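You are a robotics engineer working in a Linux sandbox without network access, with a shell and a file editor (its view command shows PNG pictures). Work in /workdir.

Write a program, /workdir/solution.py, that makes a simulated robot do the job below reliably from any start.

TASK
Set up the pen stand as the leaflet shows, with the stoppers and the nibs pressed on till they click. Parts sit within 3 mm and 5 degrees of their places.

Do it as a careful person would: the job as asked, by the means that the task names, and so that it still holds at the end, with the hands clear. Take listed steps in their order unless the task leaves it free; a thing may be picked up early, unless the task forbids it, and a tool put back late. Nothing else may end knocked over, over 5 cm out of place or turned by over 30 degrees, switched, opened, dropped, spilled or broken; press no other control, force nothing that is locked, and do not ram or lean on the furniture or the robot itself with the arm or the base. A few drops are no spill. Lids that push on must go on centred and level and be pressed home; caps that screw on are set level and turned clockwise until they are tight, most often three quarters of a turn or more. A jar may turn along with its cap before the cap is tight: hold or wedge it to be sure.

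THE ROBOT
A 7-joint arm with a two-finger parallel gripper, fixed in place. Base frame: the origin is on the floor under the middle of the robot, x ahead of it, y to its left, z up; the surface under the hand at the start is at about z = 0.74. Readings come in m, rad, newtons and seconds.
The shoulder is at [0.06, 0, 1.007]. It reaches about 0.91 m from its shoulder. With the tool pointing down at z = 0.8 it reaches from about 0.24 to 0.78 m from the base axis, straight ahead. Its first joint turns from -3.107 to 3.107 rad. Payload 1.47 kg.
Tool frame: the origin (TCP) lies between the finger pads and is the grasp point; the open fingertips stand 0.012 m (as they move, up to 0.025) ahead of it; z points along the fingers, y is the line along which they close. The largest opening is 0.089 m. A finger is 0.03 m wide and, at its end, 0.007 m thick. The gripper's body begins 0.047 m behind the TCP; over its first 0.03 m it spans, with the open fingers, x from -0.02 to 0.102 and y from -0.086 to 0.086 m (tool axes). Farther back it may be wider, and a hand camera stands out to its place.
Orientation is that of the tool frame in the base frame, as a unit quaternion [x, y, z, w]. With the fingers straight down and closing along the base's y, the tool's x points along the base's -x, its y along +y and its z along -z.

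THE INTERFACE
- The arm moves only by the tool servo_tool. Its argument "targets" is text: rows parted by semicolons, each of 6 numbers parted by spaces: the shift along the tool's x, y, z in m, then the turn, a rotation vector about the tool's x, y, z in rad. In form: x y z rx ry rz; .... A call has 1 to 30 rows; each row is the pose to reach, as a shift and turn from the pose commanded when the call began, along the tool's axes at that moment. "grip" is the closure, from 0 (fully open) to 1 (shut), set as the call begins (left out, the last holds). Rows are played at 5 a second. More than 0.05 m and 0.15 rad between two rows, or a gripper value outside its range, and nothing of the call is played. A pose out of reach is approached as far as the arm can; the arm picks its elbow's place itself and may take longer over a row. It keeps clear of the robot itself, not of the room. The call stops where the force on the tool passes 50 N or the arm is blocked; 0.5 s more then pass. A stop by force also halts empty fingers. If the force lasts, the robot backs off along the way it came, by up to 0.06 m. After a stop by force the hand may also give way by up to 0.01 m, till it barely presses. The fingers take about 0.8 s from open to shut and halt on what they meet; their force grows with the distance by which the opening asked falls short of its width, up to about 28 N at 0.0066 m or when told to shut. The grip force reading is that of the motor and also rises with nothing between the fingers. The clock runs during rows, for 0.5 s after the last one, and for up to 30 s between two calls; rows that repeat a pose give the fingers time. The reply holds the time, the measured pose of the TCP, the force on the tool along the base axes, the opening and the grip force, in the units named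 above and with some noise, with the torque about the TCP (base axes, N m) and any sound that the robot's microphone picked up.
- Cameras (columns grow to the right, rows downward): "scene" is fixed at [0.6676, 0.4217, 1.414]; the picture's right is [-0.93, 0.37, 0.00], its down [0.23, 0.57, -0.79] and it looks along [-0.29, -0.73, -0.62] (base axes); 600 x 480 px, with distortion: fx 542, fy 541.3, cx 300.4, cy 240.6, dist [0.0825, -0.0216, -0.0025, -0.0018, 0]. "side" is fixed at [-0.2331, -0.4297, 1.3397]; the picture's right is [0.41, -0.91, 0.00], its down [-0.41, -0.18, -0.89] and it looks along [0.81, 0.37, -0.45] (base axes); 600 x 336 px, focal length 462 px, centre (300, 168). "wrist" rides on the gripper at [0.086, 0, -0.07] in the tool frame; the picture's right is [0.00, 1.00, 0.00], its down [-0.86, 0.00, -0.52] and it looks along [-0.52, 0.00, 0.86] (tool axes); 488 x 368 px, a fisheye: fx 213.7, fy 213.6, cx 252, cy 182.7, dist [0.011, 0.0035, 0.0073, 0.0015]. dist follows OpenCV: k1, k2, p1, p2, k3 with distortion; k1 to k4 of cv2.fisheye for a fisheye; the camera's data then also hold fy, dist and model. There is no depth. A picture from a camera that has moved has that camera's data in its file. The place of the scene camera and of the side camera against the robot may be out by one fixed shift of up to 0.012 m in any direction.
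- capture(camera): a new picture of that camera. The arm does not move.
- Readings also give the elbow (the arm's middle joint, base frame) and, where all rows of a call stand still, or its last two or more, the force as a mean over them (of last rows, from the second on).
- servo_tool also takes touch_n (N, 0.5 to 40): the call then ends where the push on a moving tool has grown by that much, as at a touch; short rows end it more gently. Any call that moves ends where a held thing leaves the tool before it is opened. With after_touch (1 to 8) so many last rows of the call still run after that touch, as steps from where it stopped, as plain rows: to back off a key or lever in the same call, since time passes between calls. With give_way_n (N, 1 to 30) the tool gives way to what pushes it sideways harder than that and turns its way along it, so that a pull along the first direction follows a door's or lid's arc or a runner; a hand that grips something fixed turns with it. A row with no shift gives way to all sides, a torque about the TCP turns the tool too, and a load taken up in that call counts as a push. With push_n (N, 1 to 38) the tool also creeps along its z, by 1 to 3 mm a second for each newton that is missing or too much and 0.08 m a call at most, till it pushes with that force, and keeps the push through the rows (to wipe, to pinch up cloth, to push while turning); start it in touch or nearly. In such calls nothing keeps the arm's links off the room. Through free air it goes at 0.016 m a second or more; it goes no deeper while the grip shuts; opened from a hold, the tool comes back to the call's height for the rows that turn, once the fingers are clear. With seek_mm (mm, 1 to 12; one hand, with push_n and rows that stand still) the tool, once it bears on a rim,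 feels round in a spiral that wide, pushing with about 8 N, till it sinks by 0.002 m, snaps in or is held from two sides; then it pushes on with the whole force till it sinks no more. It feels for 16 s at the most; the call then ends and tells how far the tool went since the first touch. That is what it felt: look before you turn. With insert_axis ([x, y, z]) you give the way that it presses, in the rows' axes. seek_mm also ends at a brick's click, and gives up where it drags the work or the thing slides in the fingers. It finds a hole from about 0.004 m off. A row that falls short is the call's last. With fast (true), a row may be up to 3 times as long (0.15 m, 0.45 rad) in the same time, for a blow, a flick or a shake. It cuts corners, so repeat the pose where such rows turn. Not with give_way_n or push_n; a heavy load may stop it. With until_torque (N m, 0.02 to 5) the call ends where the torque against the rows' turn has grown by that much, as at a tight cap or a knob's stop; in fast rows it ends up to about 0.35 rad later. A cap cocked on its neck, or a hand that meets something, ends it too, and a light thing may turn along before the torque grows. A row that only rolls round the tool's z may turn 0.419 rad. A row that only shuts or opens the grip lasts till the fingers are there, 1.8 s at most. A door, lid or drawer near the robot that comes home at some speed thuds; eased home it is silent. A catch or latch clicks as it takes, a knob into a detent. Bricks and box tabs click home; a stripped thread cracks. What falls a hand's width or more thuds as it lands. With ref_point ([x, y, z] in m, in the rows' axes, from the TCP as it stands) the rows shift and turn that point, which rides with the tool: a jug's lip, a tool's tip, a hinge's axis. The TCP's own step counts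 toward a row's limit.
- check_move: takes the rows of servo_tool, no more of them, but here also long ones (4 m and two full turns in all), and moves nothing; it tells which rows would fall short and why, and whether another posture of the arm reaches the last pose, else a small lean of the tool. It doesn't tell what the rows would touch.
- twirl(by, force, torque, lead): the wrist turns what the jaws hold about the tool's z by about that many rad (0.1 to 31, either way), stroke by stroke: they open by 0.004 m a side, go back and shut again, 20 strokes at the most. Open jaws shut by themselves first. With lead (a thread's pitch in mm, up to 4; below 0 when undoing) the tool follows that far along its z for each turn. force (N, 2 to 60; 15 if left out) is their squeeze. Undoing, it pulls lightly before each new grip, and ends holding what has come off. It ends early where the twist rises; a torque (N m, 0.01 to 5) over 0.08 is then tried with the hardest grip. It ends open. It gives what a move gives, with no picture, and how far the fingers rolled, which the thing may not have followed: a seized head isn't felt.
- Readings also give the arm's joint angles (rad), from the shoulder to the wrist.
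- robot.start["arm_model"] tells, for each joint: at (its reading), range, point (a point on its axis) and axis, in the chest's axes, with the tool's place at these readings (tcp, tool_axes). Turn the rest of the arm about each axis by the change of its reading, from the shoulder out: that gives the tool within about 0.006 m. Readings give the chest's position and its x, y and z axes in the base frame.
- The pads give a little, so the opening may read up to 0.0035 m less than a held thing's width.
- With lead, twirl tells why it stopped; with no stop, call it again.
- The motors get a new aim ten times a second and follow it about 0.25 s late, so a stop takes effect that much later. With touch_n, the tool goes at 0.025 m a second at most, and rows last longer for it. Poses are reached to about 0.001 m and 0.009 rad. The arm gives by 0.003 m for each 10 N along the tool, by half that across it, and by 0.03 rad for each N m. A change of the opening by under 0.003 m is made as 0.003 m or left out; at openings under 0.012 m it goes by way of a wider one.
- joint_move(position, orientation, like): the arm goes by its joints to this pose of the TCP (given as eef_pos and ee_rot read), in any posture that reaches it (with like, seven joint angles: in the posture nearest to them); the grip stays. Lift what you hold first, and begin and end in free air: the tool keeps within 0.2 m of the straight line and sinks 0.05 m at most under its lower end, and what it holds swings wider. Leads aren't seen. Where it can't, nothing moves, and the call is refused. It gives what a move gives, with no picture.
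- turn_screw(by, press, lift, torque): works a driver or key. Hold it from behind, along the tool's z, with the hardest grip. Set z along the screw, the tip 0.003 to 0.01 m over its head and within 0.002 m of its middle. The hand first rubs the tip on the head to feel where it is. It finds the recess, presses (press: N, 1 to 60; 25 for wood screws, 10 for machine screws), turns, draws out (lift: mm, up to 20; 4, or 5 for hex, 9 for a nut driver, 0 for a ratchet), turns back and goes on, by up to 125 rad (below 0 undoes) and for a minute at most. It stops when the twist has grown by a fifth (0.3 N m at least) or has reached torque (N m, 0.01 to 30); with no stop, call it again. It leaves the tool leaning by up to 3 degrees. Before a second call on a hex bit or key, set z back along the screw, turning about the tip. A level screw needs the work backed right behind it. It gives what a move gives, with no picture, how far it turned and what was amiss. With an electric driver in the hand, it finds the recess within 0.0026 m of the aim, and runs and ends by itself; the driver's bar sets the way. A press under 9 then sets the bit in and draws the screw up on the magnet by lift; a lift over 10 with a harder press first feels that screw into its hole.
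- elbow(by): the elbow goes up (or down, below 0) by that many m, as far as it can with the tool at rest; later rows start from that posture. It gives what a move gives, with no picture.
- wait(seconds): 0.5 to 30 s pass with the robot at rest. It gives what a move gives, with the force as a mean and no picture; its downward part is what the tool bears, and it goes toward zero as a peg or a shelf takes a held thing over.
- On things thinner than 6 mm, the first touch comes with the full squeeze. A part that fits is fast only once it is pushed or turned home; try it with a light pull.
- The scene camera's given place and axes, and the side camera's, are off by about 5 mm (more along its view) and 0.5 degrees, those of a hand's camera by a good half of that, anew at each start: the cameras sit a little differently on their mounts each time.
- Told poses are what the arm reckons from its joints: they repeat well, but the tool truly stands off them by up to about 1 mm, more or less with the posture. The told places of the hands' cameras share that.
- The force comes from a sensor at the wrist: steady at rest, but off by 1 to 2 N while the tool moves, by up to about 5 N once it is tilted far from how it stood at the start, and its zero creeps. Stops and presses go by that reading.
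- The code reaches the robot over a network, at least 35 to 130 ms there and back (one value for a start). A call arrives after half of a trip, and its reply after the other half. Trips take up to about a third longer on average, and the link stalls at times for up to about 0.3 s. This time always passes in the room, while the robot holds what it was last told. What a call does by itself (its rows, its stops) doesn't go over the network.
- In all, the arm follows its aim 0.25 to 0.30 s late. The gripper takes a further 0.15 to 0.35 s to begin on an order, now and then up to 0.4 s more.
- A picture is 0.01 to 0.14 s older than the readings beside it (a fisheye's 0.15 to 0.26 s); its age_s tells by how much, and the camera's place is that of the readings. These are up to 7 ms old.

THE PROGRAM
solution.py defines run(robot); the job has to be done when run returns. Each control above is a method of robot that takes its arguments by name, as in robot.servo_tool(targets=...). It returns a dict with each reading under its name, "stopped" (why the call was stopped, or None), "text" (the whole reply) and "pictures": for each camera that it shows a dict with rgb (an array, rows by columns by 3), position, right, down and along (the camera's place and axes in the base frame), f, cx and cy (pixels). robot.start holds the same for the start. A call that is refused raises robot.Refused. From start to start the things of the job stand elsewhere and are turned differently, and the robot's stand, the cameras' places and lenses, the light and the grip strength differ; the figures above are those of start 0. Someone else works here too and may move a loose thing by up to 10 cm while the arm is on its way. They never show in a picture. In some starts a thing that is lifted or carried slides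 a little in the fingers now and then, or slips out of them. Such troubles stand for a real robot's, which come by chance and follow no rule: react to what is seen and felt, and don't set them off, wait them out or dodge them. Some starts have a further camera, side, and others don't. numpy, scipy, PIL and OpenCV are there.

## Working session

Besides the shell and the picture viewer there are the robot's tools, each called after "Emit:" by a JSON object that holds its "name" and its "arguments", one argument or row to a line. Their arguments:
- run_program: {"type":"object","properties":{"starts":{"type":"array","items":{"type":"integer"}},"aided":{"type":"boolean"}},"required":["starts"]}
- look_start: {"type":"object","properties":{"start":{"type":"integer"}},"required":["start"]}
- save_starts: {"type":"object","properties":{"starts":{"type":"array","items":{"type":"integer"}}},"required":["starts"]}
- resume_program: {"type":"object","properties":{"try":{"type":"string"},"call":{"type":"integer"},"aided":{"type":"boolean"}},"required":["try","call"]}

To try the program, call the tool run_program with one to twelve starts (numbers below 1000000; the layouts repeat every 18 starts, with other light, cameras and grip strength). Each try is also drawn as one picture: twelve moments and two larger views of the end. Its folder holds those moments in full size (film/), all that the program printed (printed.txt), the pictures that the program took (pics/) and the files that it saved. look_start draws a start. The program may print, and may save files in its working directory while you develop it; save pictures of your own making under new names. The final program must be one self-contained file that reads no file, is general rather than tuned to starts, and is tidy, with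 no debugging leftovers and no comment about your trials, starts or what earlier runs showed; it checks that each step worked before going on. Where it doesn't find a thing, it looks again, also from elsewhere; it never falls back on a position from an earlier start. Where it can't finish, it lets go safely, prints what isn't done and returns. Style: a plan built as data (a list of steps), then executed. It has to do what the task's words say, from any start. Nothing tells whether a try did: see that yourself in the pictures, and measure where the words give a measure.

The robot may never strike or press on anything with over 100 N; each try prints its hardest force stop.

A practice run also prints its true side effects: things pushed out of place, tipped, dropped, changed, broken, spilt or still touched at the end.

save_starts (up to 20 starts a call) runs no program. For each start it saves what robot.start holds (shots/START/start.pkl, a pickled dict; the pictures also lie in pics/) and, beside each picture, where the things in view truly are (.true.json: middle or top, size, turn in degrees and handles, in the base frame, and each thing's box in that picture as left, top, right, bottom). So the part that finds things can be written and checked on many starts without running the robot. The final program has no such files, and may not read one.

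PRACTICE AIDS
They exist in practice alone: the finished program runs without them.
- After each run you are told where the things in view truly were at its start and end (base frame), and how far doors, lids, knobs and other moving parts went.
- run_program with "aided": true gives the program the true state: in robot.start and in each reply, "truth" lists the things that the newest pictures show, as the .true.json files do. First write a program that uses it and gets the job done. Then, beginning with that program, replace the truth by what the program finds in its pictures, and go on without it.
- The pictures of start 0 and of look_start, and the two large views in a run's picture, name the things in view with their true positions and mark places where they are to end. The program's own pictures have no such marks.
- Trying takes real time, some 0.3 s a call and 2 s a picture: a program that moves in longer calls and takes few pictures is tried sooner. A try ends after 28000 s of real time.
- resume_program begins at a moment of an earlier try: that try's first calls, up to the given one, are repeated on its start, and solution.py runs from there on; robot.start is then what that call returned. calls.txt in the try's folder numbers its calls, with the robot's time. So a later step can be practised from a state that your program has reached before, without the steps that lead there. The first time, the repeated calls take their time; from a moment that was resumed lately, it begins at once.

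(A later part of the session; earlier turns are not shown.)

```bash
cd /workdir && ls && wc -l src/*.py && cat dev/build.sh && cat dev/logwrap.py && ls runs | tail -20
```

```text
__pycache__
dev
pics
runs
shots
solution.py
src
start0
  353 src/10_shapes.py
  176 src/20_view.py
  364 src/25_find.py
  107 src/27_scene.py
  143 src/30_arm.py
  230 src/40_plan.py
  416 src/50_job.py
 1789 total
#!/bin/bash
cd /workdir; cat src/*.py > solution.py
if [ "$1" = dbg ]; then cat dev/logwrap.py >> solution.py; fi
python3 -m py_compile solution.py && wc -l solution.py


# ---- development logging (not part of the final program)
import pickle as _pk, time as _time, traceback as _tb
_LOG = []
_TR = open('trace.txt', 'w')
_ST = dict(n=0, depth=0, truth=None, tag='', t0=_time.time())
_KINDS = {'slate stand base': 'base', 'brown desk board': 'board', 'nib block': 'block', 'china inkwell': 'inkwell',
          'brass stopper': 'stopper', 'black pen holder': 'black holder', 'red pen holder': 'red holder', 'gilt nib': 'nib'}
def _log(*a): print(' ' * _ST['depth'] + ' '.join(map(str, a)), file=_TR, flush=True)
def _v(p, k=1000, d=1): return '(' + ' '.join('%.*f' % (d, x * k) for x in p) + ')'
def _th(t):
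    s = '%s@%s t%.1f h%.0f' % (t.kind, _v(t.middle), t.pose.tilt / DEG, heading(t.pose.R[:, 0] if t.standing else t.pose.axis) / DEG)
    tr = [u for u in _ST['truth'] or [] if _KINDS.get(u['name']) == t.kind]
    if tr and t.kind not in ('base', 'board'):
        u = min(tr, key=lambda u: norm(u['centre'] - t.middle))
        s += ' [err%s t%s y%.0f]' % (_v(t.middle - u['centre']), u['tilt'], u['yaw'])
    return s
class _Robot:
    def __init__(s, r): s._r, s.start, s.Refused = r, r.start, r.Refused
    def __getattr__(s, name):
        def call(**kw):
            _ST['n'] += 1
            o = getattr(s._r, name)(**kw)
            if name == 'capture':
                _ST['truth'] = o.get('truth')
                d = {k: v for k, v in o['pictures'][kw['camera']].items() if k != 'rgb'}
                a = _ST['arm']
                d.update(p=a.tool.p, R=a.tool.R, gap=a.gap, truth=o.get('truth'), cam=kw['camera'], tag=_ST['tag'], n=_ST['n'])
                _LOG.append(d); _log('#%d capture' % _ST['n'])
            elif 'eef_pos' in o:
                R = Rotation.from_quat(o['ee_rot']).as_matrix()
                snd = [l for l in o['text'].splitlines() if l.startswith('heard')]
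                _log('#%d t%.0f r%s %s %s lean%.0f j%s F%s gap%.1f gf%.0f %s %s' % (
                    _ST['n'], o['time'], kw['targets'].count(';') + 1 if 'targets' in kw else name, ' '.join('%s=%.3g' % e for e in kw.items() if isinstance(e[1], (int, float))),
                    _v(o['eef_pos']), angle(R[:, 2], -Z) / DEG, _v(np.array(o['joint angles'])[[2, 4, 5, 6]], 1, 1), _v(o['ft_force'], 1), o['finger_gap'] * 1000, o['gripper_force'],
                    (o['stopped'] or '')[:70], snd or ''))
            else:
                _log('#%d %s %s' % (_ST['n'], name, o['text'][:300]))
            return o
        return call
def _show(x):
    if isinstance(x, Thing): return _th(x)
    if isinstance(x, Pose): return _v(x.p) + 't%.0f' % (x.tilt / DEG)
    if isinstance(x, Step): return x.name
    if isinstance(x, Transfer): return 'T(cost %.1f pick %s place %s goal %s w%.1f)' % (x.cost, _show(x.pick), _show(x.place), _show(x.goal), x.hold.width * 1000)
    if isinstance(x, (float, np.floating)): return '%.3f' % x
    if isinstance(x, (bool, np.bool_, str, int)): return str(x)
    if isinstance(x, tuple): return ' '.join(_show(e) for e in x)
    return ''
def _trace(name):
    f = getattr(Worker, name)
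    def g(self, *a, **kw):
        _log('>', name, _show(a), 'cpu%.0f' % (_time.time() - _ST['t0'])); _ST['depth'] += 1; old = _ST['tag']; _ST['tag'] = name
        try:
            r = f(self, *a, **kw)
            if _show(r): _log('=', _show(r))
            if name == 'survey':
                _log('mount', _v(self.arm.camera.mount.p), _v(turn_of(self.arm.camera.mount.R), 1 / DEG, 2), 'placed', list(self.scene.placed), 'complete', self.scene.complete)
                for t in self.scene.things: _log(_th(t))
            if name in ('inspect_hold', 'take') and self.part: _log('hold', _v(self.hold.pose.p), _v(self.hold.pose.axis, 1, 3), _th(self.part))
            return r
        except Trouble as e:
            _log('! ', e); raise
        finally:
            _ST['depth'] -= 1; _ST['tag'] = old
    setattr(Worker, name, g)
for _n in vars(Worker).copy():
    if not _n.startswith('_') and _n not in ('obstacles', 'load', 'check_grip', 'follow', 'lower', 'move', 'settle', 'travel', 'rise', 'look_from', 'aim', 'done', 'work'):
        _trace(_n)
_confirm, _refit, _check = confirm, refit, colour_check
def refit(thing, views, *a, **kw):
    before = thing.pose
    r = _refit(thing, views, *a, **kw)
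    _ST['edges'] = r
    if len(views) == 1: _log('refit %.2f moved%s' % (r, _v(thing.pose.p - before.p)), _th(thing))
    return r
def colour_check(thing, views, *a):
    r = _check(thing, views, *a)
    if len(views) == 1 and (r[0] < 0.6 or _ST['tag'] != 'check_surroundings') and r[3]: _log('colour', thing.kind, '%.2f %.2f %.2f %d' % r)
    return r
def confirm(part, views, *a, **kw):
    r = _confirm(part, views, *a, **kw)
    _log('confirm %.2f' % r, '' if len(views) == 1 else 'e%.2f ' % _ST['edges'] + _th(part))
    return r
DROPS = ['holder', 'nib']
import os as _os
_follow = Worker.follow
def _drop_follow(self, poses, **o):
    if self.part and _ST['tag'] in ('line_up', 'set_down') and len(poses) > 7 and not o and _ST['drops'] and _ST['drops'][0] in self.part.kind:
        if _ST['rng'].random() < 0.6 or _ST.get('skipped'):
            _ST['drops'].pop(0); _ST['skipped'] = False
            k = int(_ST['rng'].integers(1, len(poses) - 3))
            self.arm.follow(poses[:k], rest=0)
            _log('INJECTED DROP', self.part.kind, _v(self.arm.tool.p))
            self.arm.follow(poses[k:k + 4], rest=0, grip=float(1 - (self.hold.width + 0.012) / FULL_GAP))
            self.arm.open_to(0)
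            self.check_grip()
        _ST['skipped'] = True
    return _follow(self, poses, **o)
Worker.follow = _drop_follow
_run, _init = run, Arm.__init__
def _arm_init(self, robot):
    _ST['arm'] = self; _init(self, robot)
Arm.__init__ = _arm_init
def run(robot):
    _ST['rng'] = np.random.default_rng(int(robot.start['pictures']['wrist']['rgb'].sum())); _ST['drops'] = list(DROPS); _log(_os.getcwd())
    try:
        _run(_Robot(robot))
    except Exception:
        _log(_tb.format_exc()); raise
    finally:
        a = _ST['arm']
        _pk.dump(dict(log=_LOG, mount=(a.camera.mount.p, a.camera.mount.R), tint=a.camera.tint), open('shots.pkl', 'wb'))
        _log('end cpu%.0f calls %d' % (_time.time() - _ST['t0'], _ST['n']))
020_start78
020_start79
020_start80
020_start81
020_start84
020_start85
020_start86
020_start87
021_start102
021_start90
021_start91
021_start93
021_start95
021_start99
022_start108
022_start111
022_start113
022_start116
022_start117
022_start120
```

```bash
cd /workdir && cat src/10_shapes.py src/20_view.py
```

```text
"""Set up the pen stand: inkwells, stoppers, pen holders and nibs, in the leaflet's order.

Everything is found by fitting solid models of the parts to the wrist camera's
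pictures. Grasps and paths are chosen against the same models. The plan is the
list PLAN at the end of this file; run() works through it and checks each step.
"""
from collections import Counter, namedtuple
from functools import cached_property, lru_cache

import cv2
import numpy as np
from scipy.ndimage import gaussian_filter, map_coordinates
from scipy.spatial.transform import Rotation

MM = 0.001
DEG = np.pi / 180
X, Y, Z = np.eye(3)
TABLE_Z = 0.74
GREEN, LEATHER, WOOD, SLATE, GREY, BRASS, WHITE, RED, BLACK, HAND, PAPER = range(11)


# ------------------------------------------------------------------ geometry

def unit(v):
    return np.asarray(v) / (norm(v)[..., None] + 1e-12)


def norm(v):
    return np.sqrt(dot(v, v))


def dot(a, b):
    return np.einsum('...i,...i', a, b)


def square_to(v, axis):
    return v - axis * dot(v, axis)[..., None]


def turn(vector):
    return Rotation.from_rotvec(vector).as_matrix()


def turn_of(matrix):
    return Rotation.from_matrix(matrix).as_rotvec()


def angle(a, b):
    return np.arccos(np.clip(dot(unit(a), unit(b)), -1, 1))


def between(a, b):
    """The least turn from direction a to direction b."""
    return unit(np.cross(a, b)) * angle(a, b)


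def heading(v):
    return np.arctan2(v[1], v[0])


def wrap(a):
    return (a + np.pi) % (2 * np.pi) - np.pi


def grid(*axes):
    return np.stack(np.meshgrid(*axes, indexing='ij'), -1).reshape(-1, len(axes))


def ring_of(count):
    a = (np.arange(count) + 0.5) * 2 * np.pi / count
    return np.stack([np.cos(a), np.sin(a), 0 * a], 1)


class Pose:
    """A place p and axes R; calling it maps points out of its frame."""

    def __init__(self, p=(0, 0, 0), R=np.eye(3)):
        self.p, self.R = np.array(p, float), np.array(R, float)

    def __call__(self, points):
        return np.asarray(points) @ self.R.T + self.p

    def __matmul__(self, other):
        return Pose(self(other.p), self.R @ other.R)

    def local(self, points):
        return (points - self.p) @ self.R

    def inverse(self):
        return Pose(-self.p @ self.R, self.R.T)

    def shifted(self, by):
        return Pose(self.p + by, self.R)

    @property
    def axis(self):
        return self.R[:, 2]

    @property
    def tilt(self):
        return angle(self.axis, Z)


def slab(origin, rays, low, high):
    """Where rays enter and leave a box."""
    step = 1 / np.where(np.abs(rays) < 1e-9, 1e-9, rays)
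    a, b = (low - origin) * step, (high - origin) * step
    return np.maximum(np.minimum(a, b).max(1), 0), np.maximum(a, b).min(1)


class Box:
    """A box between two corners (mm), with the round holes of its top face."""

    def __init__(self, low, high, stuff, holes=(), frame=Pose(), sharp='top sides'):
        self.low, self.high = np.array(low) * MM, np.array(high) * MM
        self.stuff, self.frame = stuff, frame
        size = self.high - self.low
        lines = []
        for k, (i, j) in enumerate(((1, 2), (0, 2), (0, 1))):
            count = int(np.clip(size[k] / (3 * MM), 3, 40))
            for a in (self.low, self.high):
                for b in (self.low, self.high):
                    if ('sides' if k == 2 else 'top' if b is self.high else 'foot') in sharp:
                        points = np.zeros((count, 3))
                        points[:, k] = self.low[k] + size[k] * np.linspace(0.06, 0.94, count)
                        points[:, i], points[:, j] = a[i], b[j]
                        lines.append((points, np.tile(np.eye(3)[k], (count, 1))))
        for x, y, radius in holes:
            ring = ring_of(int(16 + 2 * radius))
            lines.append(((ring * radius + (x, y, high[2])) * MM, np.cross(Z, ring)))
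        self.lines = lines

    def distance(self, points):
        d = np.maximum(self.low - points, points - self.high)
        return norm(np.maximum(d, 0)) + np.minimum(d.max(-1), 0)

    def hit(self, origin, rays, shrink=0.0):
        enter, leave = slab(origin, rays, self.low + shrink, self.high - shrink)
        unlit = (self.stuff == SLATE) & (origin[2] + enter * rays[:, 2] < self.high[2] - shrink - 1e-5)
        return np.where(enter < leave, enter, np.inf), np.where(unlit, GREY, self.stuff)

    def outline(self, eye):
        return self.lines

    def skin(self, spacing):
        points = grid(*(np.linspace(a, b, int(np.ceil((b - a) / spacing)) + 1) for a, b in zip(self.low, self.high)))
        return self.frame(points[self.distance(points) > -1e-6])


class Lathe:
    """A turned solid. Its profile lists (radius mm, height mm, stuff from there on, sharp)."""
    CELL, MARGIN = 0.2 * MM, 16 * MM

    def __init__(self, profile, frame=Pose()):
        self.frame = frame
        self.rz = np.array([row[:2] for row in profile]) * MM
        (_, bottom), (radius, top) = self.rz.min(0), self.rz.max(0)
        self.low, self.high = np.array([-radius, -radius, bottom]), np.array([radius, radius, top])
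        r, z = np.meshgrid(np.arange(0, radius + self.MARGIN, self.CELL),
                           np.arange(bottom - self.MARGIN, top + self.MARGIN, self.CELL), indexing='ij')
        grid = np.stack([r, z], -1)
        gaps, inside = [], np.zeros(r.shape, bool)
        for a, b in zip(self.rz[:-1], self.rz[1:]):
            along = np.clip((grid - a) @ (b - a) / ((b - a) @ (b - a)), 0, 1)
            gaps.append(norm(grid - a - along[..., None] * (b - a)))
            if a[1] != b[1]:
                inside ^= ((a[1] > z) != (b[1] > z)) & (r < a[0] + (z - a[1]) * (b[0] - a[0]) / (b[1] - a[1]))
        self.field = np.min(gaps, 0) * np.where(inside, -1, 1)
        self.stuffs = np.array([row[2] for row in profile])[np.argmin(gaps, 0)]
        self.lines = []
        for r, z, _, sharp in profile:
            if sharp:
                ring = ring_of(int(16 + 2 * r))
                self.lines.append(((ring * r + Z * z) * MM, np.cross(Z, ring)))

    def cells(self, points):
        i = np.hypot(points[..., 0], points[..., 1]) / self.CELL
        j = (points[..., 2] - self.low[2] + self.MARGIN) / self.CELL
        ci, cj = np.minimum(i, self.field.shape[0] - 1), np.clip(j, 0, self.field.shape[1] - 1)
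        return ((ci + 0.5).astype(int), (cj + 0.5).astype(int)), np.hypot(i - ci, j - cj) * self.CELL

    def distance(self, points):
        cell, beyond = self.cells(points)
        d = self.field[cell]
        return np.where(beyond > 0, np.hypot(d, beyond), d)

    def hit(self, origin, rays, shrink=0.0):
        depth, stuff = np.full(len(rays), np.inf), np.zeros(len(rays), int)
        enter, leave = slab(origin, rays, self.low, self.high)
        k = np.flatnonzero(enter < leave)
        if len(k):
            t = enter[k, None] + (leave - enter)[k, None] * np.linspace(0, 1, 40)
            points = origin + t[..., None] * rays[k, None]
            solid = self.distance(points) < -shrink
            rows, first = np.arange(len(k)), solid.argmax(1)
            depth[k] = np.where(solid.any(1), t[rows, first], np.inf)
            stuff[k] = self.stuffs[self.cells(points[rows, first])[0]]
        return depth, stuff

    def outline(self, eye):
        lines = list(self.lines)
        reach, bearing = np.hypot(eye[0], eye[1]) + 1e-9, heading(eye)
        for a, b in zip(self.rz[:-1], self.rz[1:]):
            dr, dz = b - a
            if dz < 1.9 * MM:
                continue
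            cosine = (a[0] + dr * (eye[2] - a[1]) / dz) / reach
            if abs(cosine) < 0.97:
                count = max(2, int(dz / (1.6 * MM)))
                rz = a + (b - a) * ((np.arange(count) + 0.5) / count)[:, None]
                for side in (-1, 1):
                    phi = bearing + side * np.arccos(cosine)
                    out = np.array([np.cos(phi), np.sin(phi), 0])
                    lines.append((rz[:, :1] * out + rz[:, 1:] * Z, np.tile(unit(dr * out + dz * Z), (count, 1))))
        return lines

    def skin(self, spacing):
        rz = np.vstack([np.linspace(a, b, int(norm(b - a) / spacing) + 1, endpoint=False)
                        for a, b in zip(self.rz[:-1], self.rz[1:])])
        return np.vstack([ring_of(1 + int(2 * np.pi * r / spacing)) * r + z * Z for r, z in rz])


class NibTube(Lathe):
    """A tube whose upper part is cut away to a point on its -y side."""
    RADIUS, SHOULDER, LENGTH = 3.8 * MM, 20 * MM, 38 * MM

    def __init__(self):
        r, top = self.RADIUS / MM, self.LENGTH / MM
        super().__init__([(0, 0, BRASS, 0), (r, 0, BRASS, 1), (r, top, BRASS, 0), (0, top, BRASS, 0)])
        z = np.linspace(self.SHOULDER + 0.2 * MM, self.LENGTH - 0.3 * MM, 18)
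        for side in (-1, 1):
            points = np.stack([side * np.sqrt(self.RADIUS ** 2 - self.cut(z) ** 2), self.cut(z), z], 1)
            self.lines.append((points, unit(np.gradient(points, axis=0))))

    def cut(self, z):
        return self.RADIUS * (2 * ((self.LENGTH - np.clip(z, 0, self.LENGTH)) / (self.LENGTH - self.SHOULDER)) ** 2 - 1)

    def distance(self, points):
        return np.maximum(super().distance(points), 0.8 * (points[..., 1] - self.cut(points[..., 2])))

    def outline(self, eye):
        return [(p[self.distance(p) < 0.3 * MM], t[self.distance(p) < 0.3 * MM]) for p, t in super().outline(eye)]


class Thing:
    """Some solids at a pose."""

    def __init__(self, kind, pose, solids=None):
        self.kind, self.pose = kind, pose
        self.solids = solids or MODELS[kind]

    @property
    def middle(self):
        return self.pose(self.solids[0].frame((self.solids[0].low + self.solids[0].high) / 2))

    @property
    def standing(self):
        return abs(self.pose.axis[2]) > np.cos(30 * DEG)

    @property
    def radius(self):
        """That of a ball about the middle which holds the thing."""
        return norm(self.solids[0].high - self.solids[0].low) / 2 + 0.02 * (len(self.solids) > 1)

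    def distance(self, points):
        return np.min([s.distance((self.pose @ s.frame).local(points)) for s in self.solids], 0)

    def outline(self, eye):
        """Points on the edges that show from the eye, with the edges' directions."""
        points, tangents = [], []
        for solid in self.solids:
            frame = self.pose @ solid.frame
            for p, t in solid.outline(frame.local(eye)):
                points.append(frame(p))
                tangents.append(t @ frame.R.T)
        return np.vstack(points), np.vstack(tangents)


def cast(things, eye, rays, shrink=0.0):
    """The depth and the stuff that each ray meets first; the table lies under everything."""
    depth = (TABLE_Z - shrink - eye[2]) / np.minimum(rays[:, 2], -1e-3)
    stuff = np.full(len(rays), GREEN)
    for thing in things:
        for solid in thing.solids:
            frame = thing.pose @ solid.frame
            d, s = solid.hit(frame.local(eye), rays @ frame.R, shrink)
            nearer = d < depth
            depth, stuff = np.where(nearer, d, depth), np.where(nearer, s, stuff)
    return depth, stuff


# -------------------------------------------------------------------- models

WELLS = [(-30, -16), (30, -16)]
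SOCKETS = [(-64, 30), (64, 30)]
RACK = {'nib': [(0, -75, 30), (0, -25, 30)], 'black holder': [(0, 25, 6)], 'red holder': [(0, 75, 6)]}
SLATE_TOP, SOCKET_TOP, BLOCK_TOP = 24, 58, 30
SOCKET = [(0, 24, BRASS, 0), (10.9, 24, BRASS, 1), (10.9, 25.8, BRASS, 0), (8.1, 28, BRASS, 0), (8.1, 53, BRASS, 0),
          (9.7, 57, BRASS, 0), (9.7, 58, BRASS, 1), (7.7, 58, BRASS, 1), (5.2, 50, BRASS, 0), (5.2, 26, BRASS, 0),
          (0, 26, BRASS, 0)]
LEAFLET_LEAN = 30 * DEG


def holder(stuff):
    return [Lathe([(0, 0, stuff, 0), (4.4, 0, stuff, 1), (4.4, 30, stuff, 0), (5.6, 80, stuff, 0), (5.3, 104.2, BRASS, 0),
                   (6, 104.3, BRASS, 1), (6, 120.6, BRASS, 1), (2.7, 120.6, BRASS, 0), (2.7, 128.4, BRASS, 1),
                   (2, 129, BRASS, 0), (0, 129, BRASS, 0)])]


MODELS = {
    'board': [Box((-193.9, -128.9, 0), (193.9, 128.9, 9.9), WOOD, sharp='top'),
              Box((-186.9, -121.9, 0), (186.9, 121.9, 10), LEATHER, sharp='top')],
    'base': [Box((-85, -55, 0), (85, 55, 6), GREY, sharp=''),
             Box((-82, -52, 0), (82, 52, SLATE_TOP), SLATE, [(x, y, 17.4) for x, y in WELLS], sharp='top')]
            + [Lathe(SOCKET, Pose((x * MM, y * MM, 0))) for x, y in SOCKETS],
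    'block': [Box((-22.1, -98, 0), (22.1, 98, BLOCK_TOP), WOOD)],
    'leaflet': [Box((-212, 0, 0), (212, 3, 306), PAPER, frame=Pose(R=turn(-LEAFLET_LEAN * X)), sharp='top sides foot')],
    'inkwell': [Lathe([(0, 0, WHITE, 0), (15.7, 0, WHITE, 0), (16.9, 1.2, WHITE, 1), (16.9, 15, WHITE, 0),
                       (21, 17.4, WHITE, 1), (21, 21.7, WHITE, 1), (21, 25.5, WHITE, 1), (20.9, 28, WHITE, 0),
                       (20, 32.2, WHITE, 1), (18, 33, WHITE, 0), (10.3, 33, WHITE, 0), (9.6, 32.8, GREY, 1),
                       (9.6, 5, GREY, 0), (0, 5, GREY, 0)])],
    'stopper': [Lathe([(0, 0, WOOD, 0), (9, 0, WOOD, 1), (9.8, 1.2, WOOD, 0), (9.8, 7, BRASS, 0), (14.6, 7, BRASS, 1),
                       (14.6, 10.2, BRASS, 1), (4.8, 12, BRASS, 0), (4.8, 15, BRASS, 0), (7.4, 17.2, BRASS, 1),
                       (7.4, 26.4, BRASS, 1), (4, 27.8, BRASS, 0), (0, 28, BRASS, 0)])],
    'black holder': holder(BLACK),
    'red holder': holder(RED),
    'nib': [NibTube()],
}

FULL_GAP = 0.0889
PAD = 16


def tip_of(gap):
    """How far the fingertips stand ahead of the TCP; they swing on an arc."""
    return np.sqrt(0.055 ** 2 - (0.0355 - (FULL_GAP - gap) / 2) ** 2) - 0.030


def fingers(gap, grow=0):
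    """The boxes of both fingers and their links, in the tool frame."""
    y, z = gap / 2 / MM, tip_of(gap) / MM
    boxes = []
    for low, high in (((-PAD, y, z - 45), (PAD, y + 7, z)), ((-9, y + 7, z - 45), (9, y + 13.5, z - 9)),
                      ((-PAD, y, z - 62), (PAD, y + 20, z - 40)), ((-9, y, z - 95), (9, y + 42, z - 55))):
        for side in (0, np.pi):
            boxes.append(Box(np.array(low) - grow, np.array(high) + grow, HAND, frame=Pose(R=turn(side * Z)), sharp=''))
    return boxes


PALM = [Box((-23, -52, -110), (23, 52, -47), HAND, sharp=''), Box((-36, -50, -190), (36, 50, -110), HAND, sharp='')]
FITTINGS = [Box((-56, -19, -120), (-23, 19, -82), HAND, sharp=''),
            Box((-14, -13, -26), (14, 13, 0), HAND, frame=Pose((0.086, 0, -0.074), turn(-31 * DEG * Y)), sharp=''),
            Box((-60, -7, -22), (-14, 7, -10), HAND, frame=Pose((0.086, 0, -0.074), turn(-31 * DEG * Y)), sharp='')]


# -------------------------------------------------------------------- pictures

# The shades of each stuff: log red/green, log blue/green and log brightness, then their spreads.
SHADES = {
    GREEN: [(-0.26, -0.25, 4.4, 0.10, 0.08, 0.35), (-0.16, -0.16, 5.0, 0.05, 0.05, 0.22)],
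    LEATHER: [(0.71, -0.57, 3.7, 0.07, 0.16, 0.30), (0.57, -0.31, 4.3, 0.05, 0.06, 0.18), (0.48, -0.21, 4.6, 0.05, 0.05, 0.18)],
    WOOD: [(0.42, -1.12, 3.8, 0.04, 0.20, 0.27), (0.34, -0.69, 4.5, 0.04, 0.10, 0.18), (0.27, -0.40, 4.9, 0.04, 0.08, 0.20)],
    SLATE: [(0.00, -0.03, 4.0, 0.08, 0.09, 0.28), (-0.03, 0.00, 4.6, 0.04, 0.05, 0.28)],
    GREY: [(0.03, -0.08, 3.4, 0.18, 0.15, 0.50), (-0.03, 0.00, 4.6, 0.04, 0.05, 0.28)],
    BRASS: [(0.34, -1.65, 3.6, 0.08, 0.28, 0.33), (0.25, -1.05, 4.3, 0.05, 0.18, 0.27), (0.20, -0.70, 4.8, 0.05, 0.12, 0.26),
            (0.13, -0.40, 5.2, 0.05, 0.12, 0.18)],
    WHITE: [(0.15, -0.22, 4.3, 0.12, 0.11, 0.35), (0.04, -0.07, 5.2, 0.05, 0.06, 0.25), (0.01, -0.03, 5.5, 0.04, 0.05, 0.20)],
    RED: [(1.30, -1.22, 3.4, 0.12, 0.20, 0.25), (1.05, -0.85, 4.0, 0.14, 0.25, 0.30)],
    BLACK: [(0.42, -0.58, 2.65, 0.16, 0.28, 0.22), (0.15, -0.20, 3.3, 0.15, 0.20, 0.30)],
    HAND: [(0.11, -0.45, 3.1, 0.15, 0.28, 0.53)],
    PAPER: [(0.10, -0.16, 4.8, 0.05, 0.07, 0.30), (0.05, -0.08, 5.3, 0.04, 0.05, 0.22)],
}


def tones(rgb):
    logs = np.log(cv2.GaussianBlur(rgb, (0, 0), 0.7) + 6)
    return np.stack([logs[..., 0] - logs[..., 1], logs[..., 2] - logs[..., 1], logs.mean(-1)], -1)


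def likelihoods(tone):
    """The log likelihood of each stuff for each of these tones."""
    return np.stack([np.max([-4.5 * np.log1p((((tone - shade[:3]) / shade[3:]) ** 2).sum(-1) / 6) - np.log(shade[3:]).sum()
                             for shade in np.float32(SHADES[stuff])], 0) for stuff in sorted(SHADES)], -1)


class Camera:
    """What is learnt about the wrist camera: how it sits on its mount, and its colour cast."""

    def __init__(self):
        self.mount, self.tint = Pose(), np.zeros(3, np.float32)

    def balance(self, views):
        """Take the colour cast from the table top and the board's leather."""
        tone = np.vstack([tones(view.rgb)[::4, ::4].reshape(-1, 3) for view in views])
        offs = [tone - SHADES[stuff][-1][:3] for stuff in (GREEN, LEATHER)]
        bins = [np.linspace(-0.31, 0.31, 32)] * 2 + [np.linspace(-0.85, 0.85, 18)]
        votes = np.prod([gaussian_filter(np.histogramdd(off, bins)[0], 1.5) for off in offs], 0)
        tint = [edges[k:k + 2].mean() for edges, k in zip(bins, np.unravel_index(votes.argmax(), votes.shape))]
        near = [off[norm((off - tint) / (0.05, 0.05, 0.3)) < 2] for off in offs]
        if min(map(len, near)) > 50:
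            self.tint = np.mean([np.median(off, 0) for off in near], 0).astype(np.float32)


class View:
    """One picture of the wrist camera."""

    def __init__(self, picture, told, camera, tool, gap):
        self.rgb = picture['rgb'].astype(np.float32)
        self.focal = np.array([picture['f'], picture.get('fy', picture['f'])])
        self.centre = np.array([picture['cx'], picture['cy']])
        self.dist = np.array(picture['dist'], float)
        self.told, self.camera = told, camera
        self.hand = Thing('hand', tool, fingers(gap, grow=2) + PALM)
        self.size = np.array(self.rgb.shape[1::-1])

    @property
    def pose(self):
        return self.told @ self.camera.mount

    @cached_property
    def matches(self):
        """How well each pixel suits each stuff, from 0 to 1."""
        logs = likelihoods(tones(self.rgb) - self.camera.tint)
        return np.clip(1 + (logs - np.maximum(logs.max(-1, keepdims=True), 1)) / 6, 0, 1)

    @cached_property
    def clear(self):
        """The pixels that show the room, not the hand or the lens's rim."""
        pixels = np.stack(np.meshgrid(*(np.arange(1.5, n, 4) for n in self.size)), -1)
        free = cast([self.hand], self.pose.p, self.rays(pixels).reshape(-1, 3))[1].reshape(pixels.shape[:2]) != HAND
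        free = cv2.erode((free & self.inside(pixels, 0)).astype(np.uint8), np.ones((3, 3)), borderValue=0)
        return cv2.resize(free, tuple(self.size), interpolation=cv2.INTER_NEAREST) > 0

    def cells(self, points):
        """The rows and columns at which the points show."""
        q = np.clip(self.project(points) + 0.5, 0, self.size - 1).astype(int)
        return q[..., 1], q[..., 0]

    def bend(self, theta):
        return theta * np.polyval([*self.dist[::-1], 1], theta ** 2)

    def project(self, points):
        q = self.pose.local(points)
        r = np.hypot(q[..., 0], q[..., 1]) + 1e-12
        return q[..., :2] * (self.bend(np.arctan2(r, q[..., 2])) / r)[..., None] * self.focal + self.centre

    def rays(self, pixels):
        q = (pixels - self.centre) / self.focal
        r = norm(q) + 1e-12
        table = np.linspace(0, 1.6, 400)
        theta = np.interp(r, self.bend(table), table)
        return np.concatenate([q * (np.sin(theta) / r)[..., None], np.cos(theta)[..., None]], -1) @ self.pose.R.T

    def inside(self, pixels, margin=5):
        return (((pixels > margin) & (pixels < self.size - margin)).all(-1)
                & (norm(pixels - self.centre) < 0.485 * self.size[0] - margin))

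    def sample(self, image, pixels):
        q = pixels.astype(np.float32)
        return cv2.remap(image, q[..., 0], q[..., 1], cv2.INTER_CUBIC, borderMode=cv2.BORDER_REPLICATE)

    def visible_edges(self, thing, others):
        """The thing's edge points that nothing hides, with their directions."""
        eye = self.pose.p
        points, tangents = thing.outline(eye)
        keep = self.inside(self.project(points)) & (norm(np.cross(unit(points - eye), tangents)) > 0.2)
        points, tangents = points[keep], tangents[keep]
        depth, _ = cast([thing, self.hand, *others], eye, unit(points - eye), shrink=0.25 * MM)
        keep = depth > norm(points - eye) - 0.8 * MM
        return points[keep], tangents[keep]

    def find_edges(self, points, tangents, reach):
        """For each point: the picture's normal, the offset of the real edge along it and its strength."""
        pixels = self.project(points)
        along = unit(self.project(points + tangents * 0.2 * MM) - pixels)
        normal = np.stack([-along[:, 1], along[:, 0]], 1)
        steps = np.arange(-reach - 1, reach + 1.01, 0.5)
        line = pixels[:, None] + steps[:, None] * normal[:, None]
        colours = sum(self.sample(self.rgb, line + s * along[:, None]) for s in (-1, 0, 1)) / 3
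        slope = norm(colours[:, 2:] - colours[:, :-2]) / np.sqrt(colours[:, 1:-1].mean(-1).clip(0) + 15)
        peak = (slope[:, 1:-1] >= slope[:, 2:]) & (slope[:, 1:-1] > slope[:, :-2])
        merit = peak * np.sqrt(slope[:, 1:-1]) * np.exp(-(steps[2:-2] / reach) ** 2)
        rows, k = np.arange(len(points)), merit.argmax(1) + 1
        a, b, c = slope[rows, k - 1], slope[rows, k], slope[rows, k + 1]
        offset = steps[k + 1] + 0.25 * np.clip((c - a) / (2 * b - a - c + 1e-9), -1, 1)
        return normal, offset, np.where(merit.max(1) > 0, b, 0)


def fit(views, things, sigmas, others=(), reaches=(4, 3, 2, 1.5, 1.5), mount_sigma=None):
    """Move the things (and, with mount_sigma, the camera) till their edges meet those of the pictures.

    sigmas holds for each thing how far it may be off: six figures (shift, turn)
    and the axes that they refer to. Returns each thing's share of edges found.
    """
    n = 6 * len(things) + 6
    prior, moved = np.zeros((n, n)), np.zeros(n)
    for k, (sigma, axes) in enumerate([*sigmas, (mount_sigma or [1e-7] * 6, np.eye(3))]):
        frame = np.kron(np.eye(2), axes)
        prior[6 * k:6 * k + 6, 6 * k:6 * k + 6] = frame @ np.diag(np.array(sigma, float) ** -2) @ frame.T
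    for reach in reaches:
        rows, offsets, weights, owners = [np.zeros((0, n))], [np.zeros(0)], [np.zeros(0)], [np.zeros(0)]
        for view in views:
            camera = view.pose
            for k, thing in enumerate(things):
                points, tangents = view.visible_edges(thing, [t for t in (*things, *others) if t is not thing])
                if len(points) < 4:
                    continue
                normal, offset, strength = view.find_edges(points, tangents, reach)
                pixels = view.project(points)
                g = np.stack([np.sum((view.project(points + 1e-5 * e) - pixels) * normal, 1) for e in np.eye(3)], 1) / 1e-5
                row = np.zeros((len(points), n))
                row[:, 6 * k:6 * k + 6] = np.hstack([g, np.cross(points - thing.pose.p, g)])
                row[:, -6:] = -np.hstack([g @ camera.R, np.cross(points - camera.p, g) @ camera.R])
                rows.append(row)
                offsets.append(offset)
                weights.append(np.clip(strength / 1.5, 0, 1) ** 2)
                owners.append(np.full(len(points), k))
        rows, offsets, weights, owners = np.vstack(rows), *map(np.concatenate, (offsets, weights, owners))
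        step = np.zeros(n)
        for scale in (1.0, 0.6, 0.4, 0.3, 0.3):
            w = weights / (1 + ((offsets - rows @ step) / (scale * reach)) ** 2) ** 2
            step = np.linalg.solve(rows.T @ (rows * w[:, None]) + prior, rows.T @ (w * offsets) - prior @ moved)
        moved += step
        for k, thing in enumerate(things):
            thing.pose = Pose(thing.pose.p + step[6 * k:6 * k + 3], turn(step[6 * k + 3:6 * k + 6]) @ thing.pose.R)
        if mount_sigma:
            views[0].camera.mount = views[0].camera.mount @ Pose(step[-6:-3], turn(step[-3:]))
    found = (np.abs(offsets - rows @ step) < 0.7) & (weights > 0.15)
    return [found[owners == k].sum() / max(np.sum(owners == k), 12) for k in range(len(things))]
```

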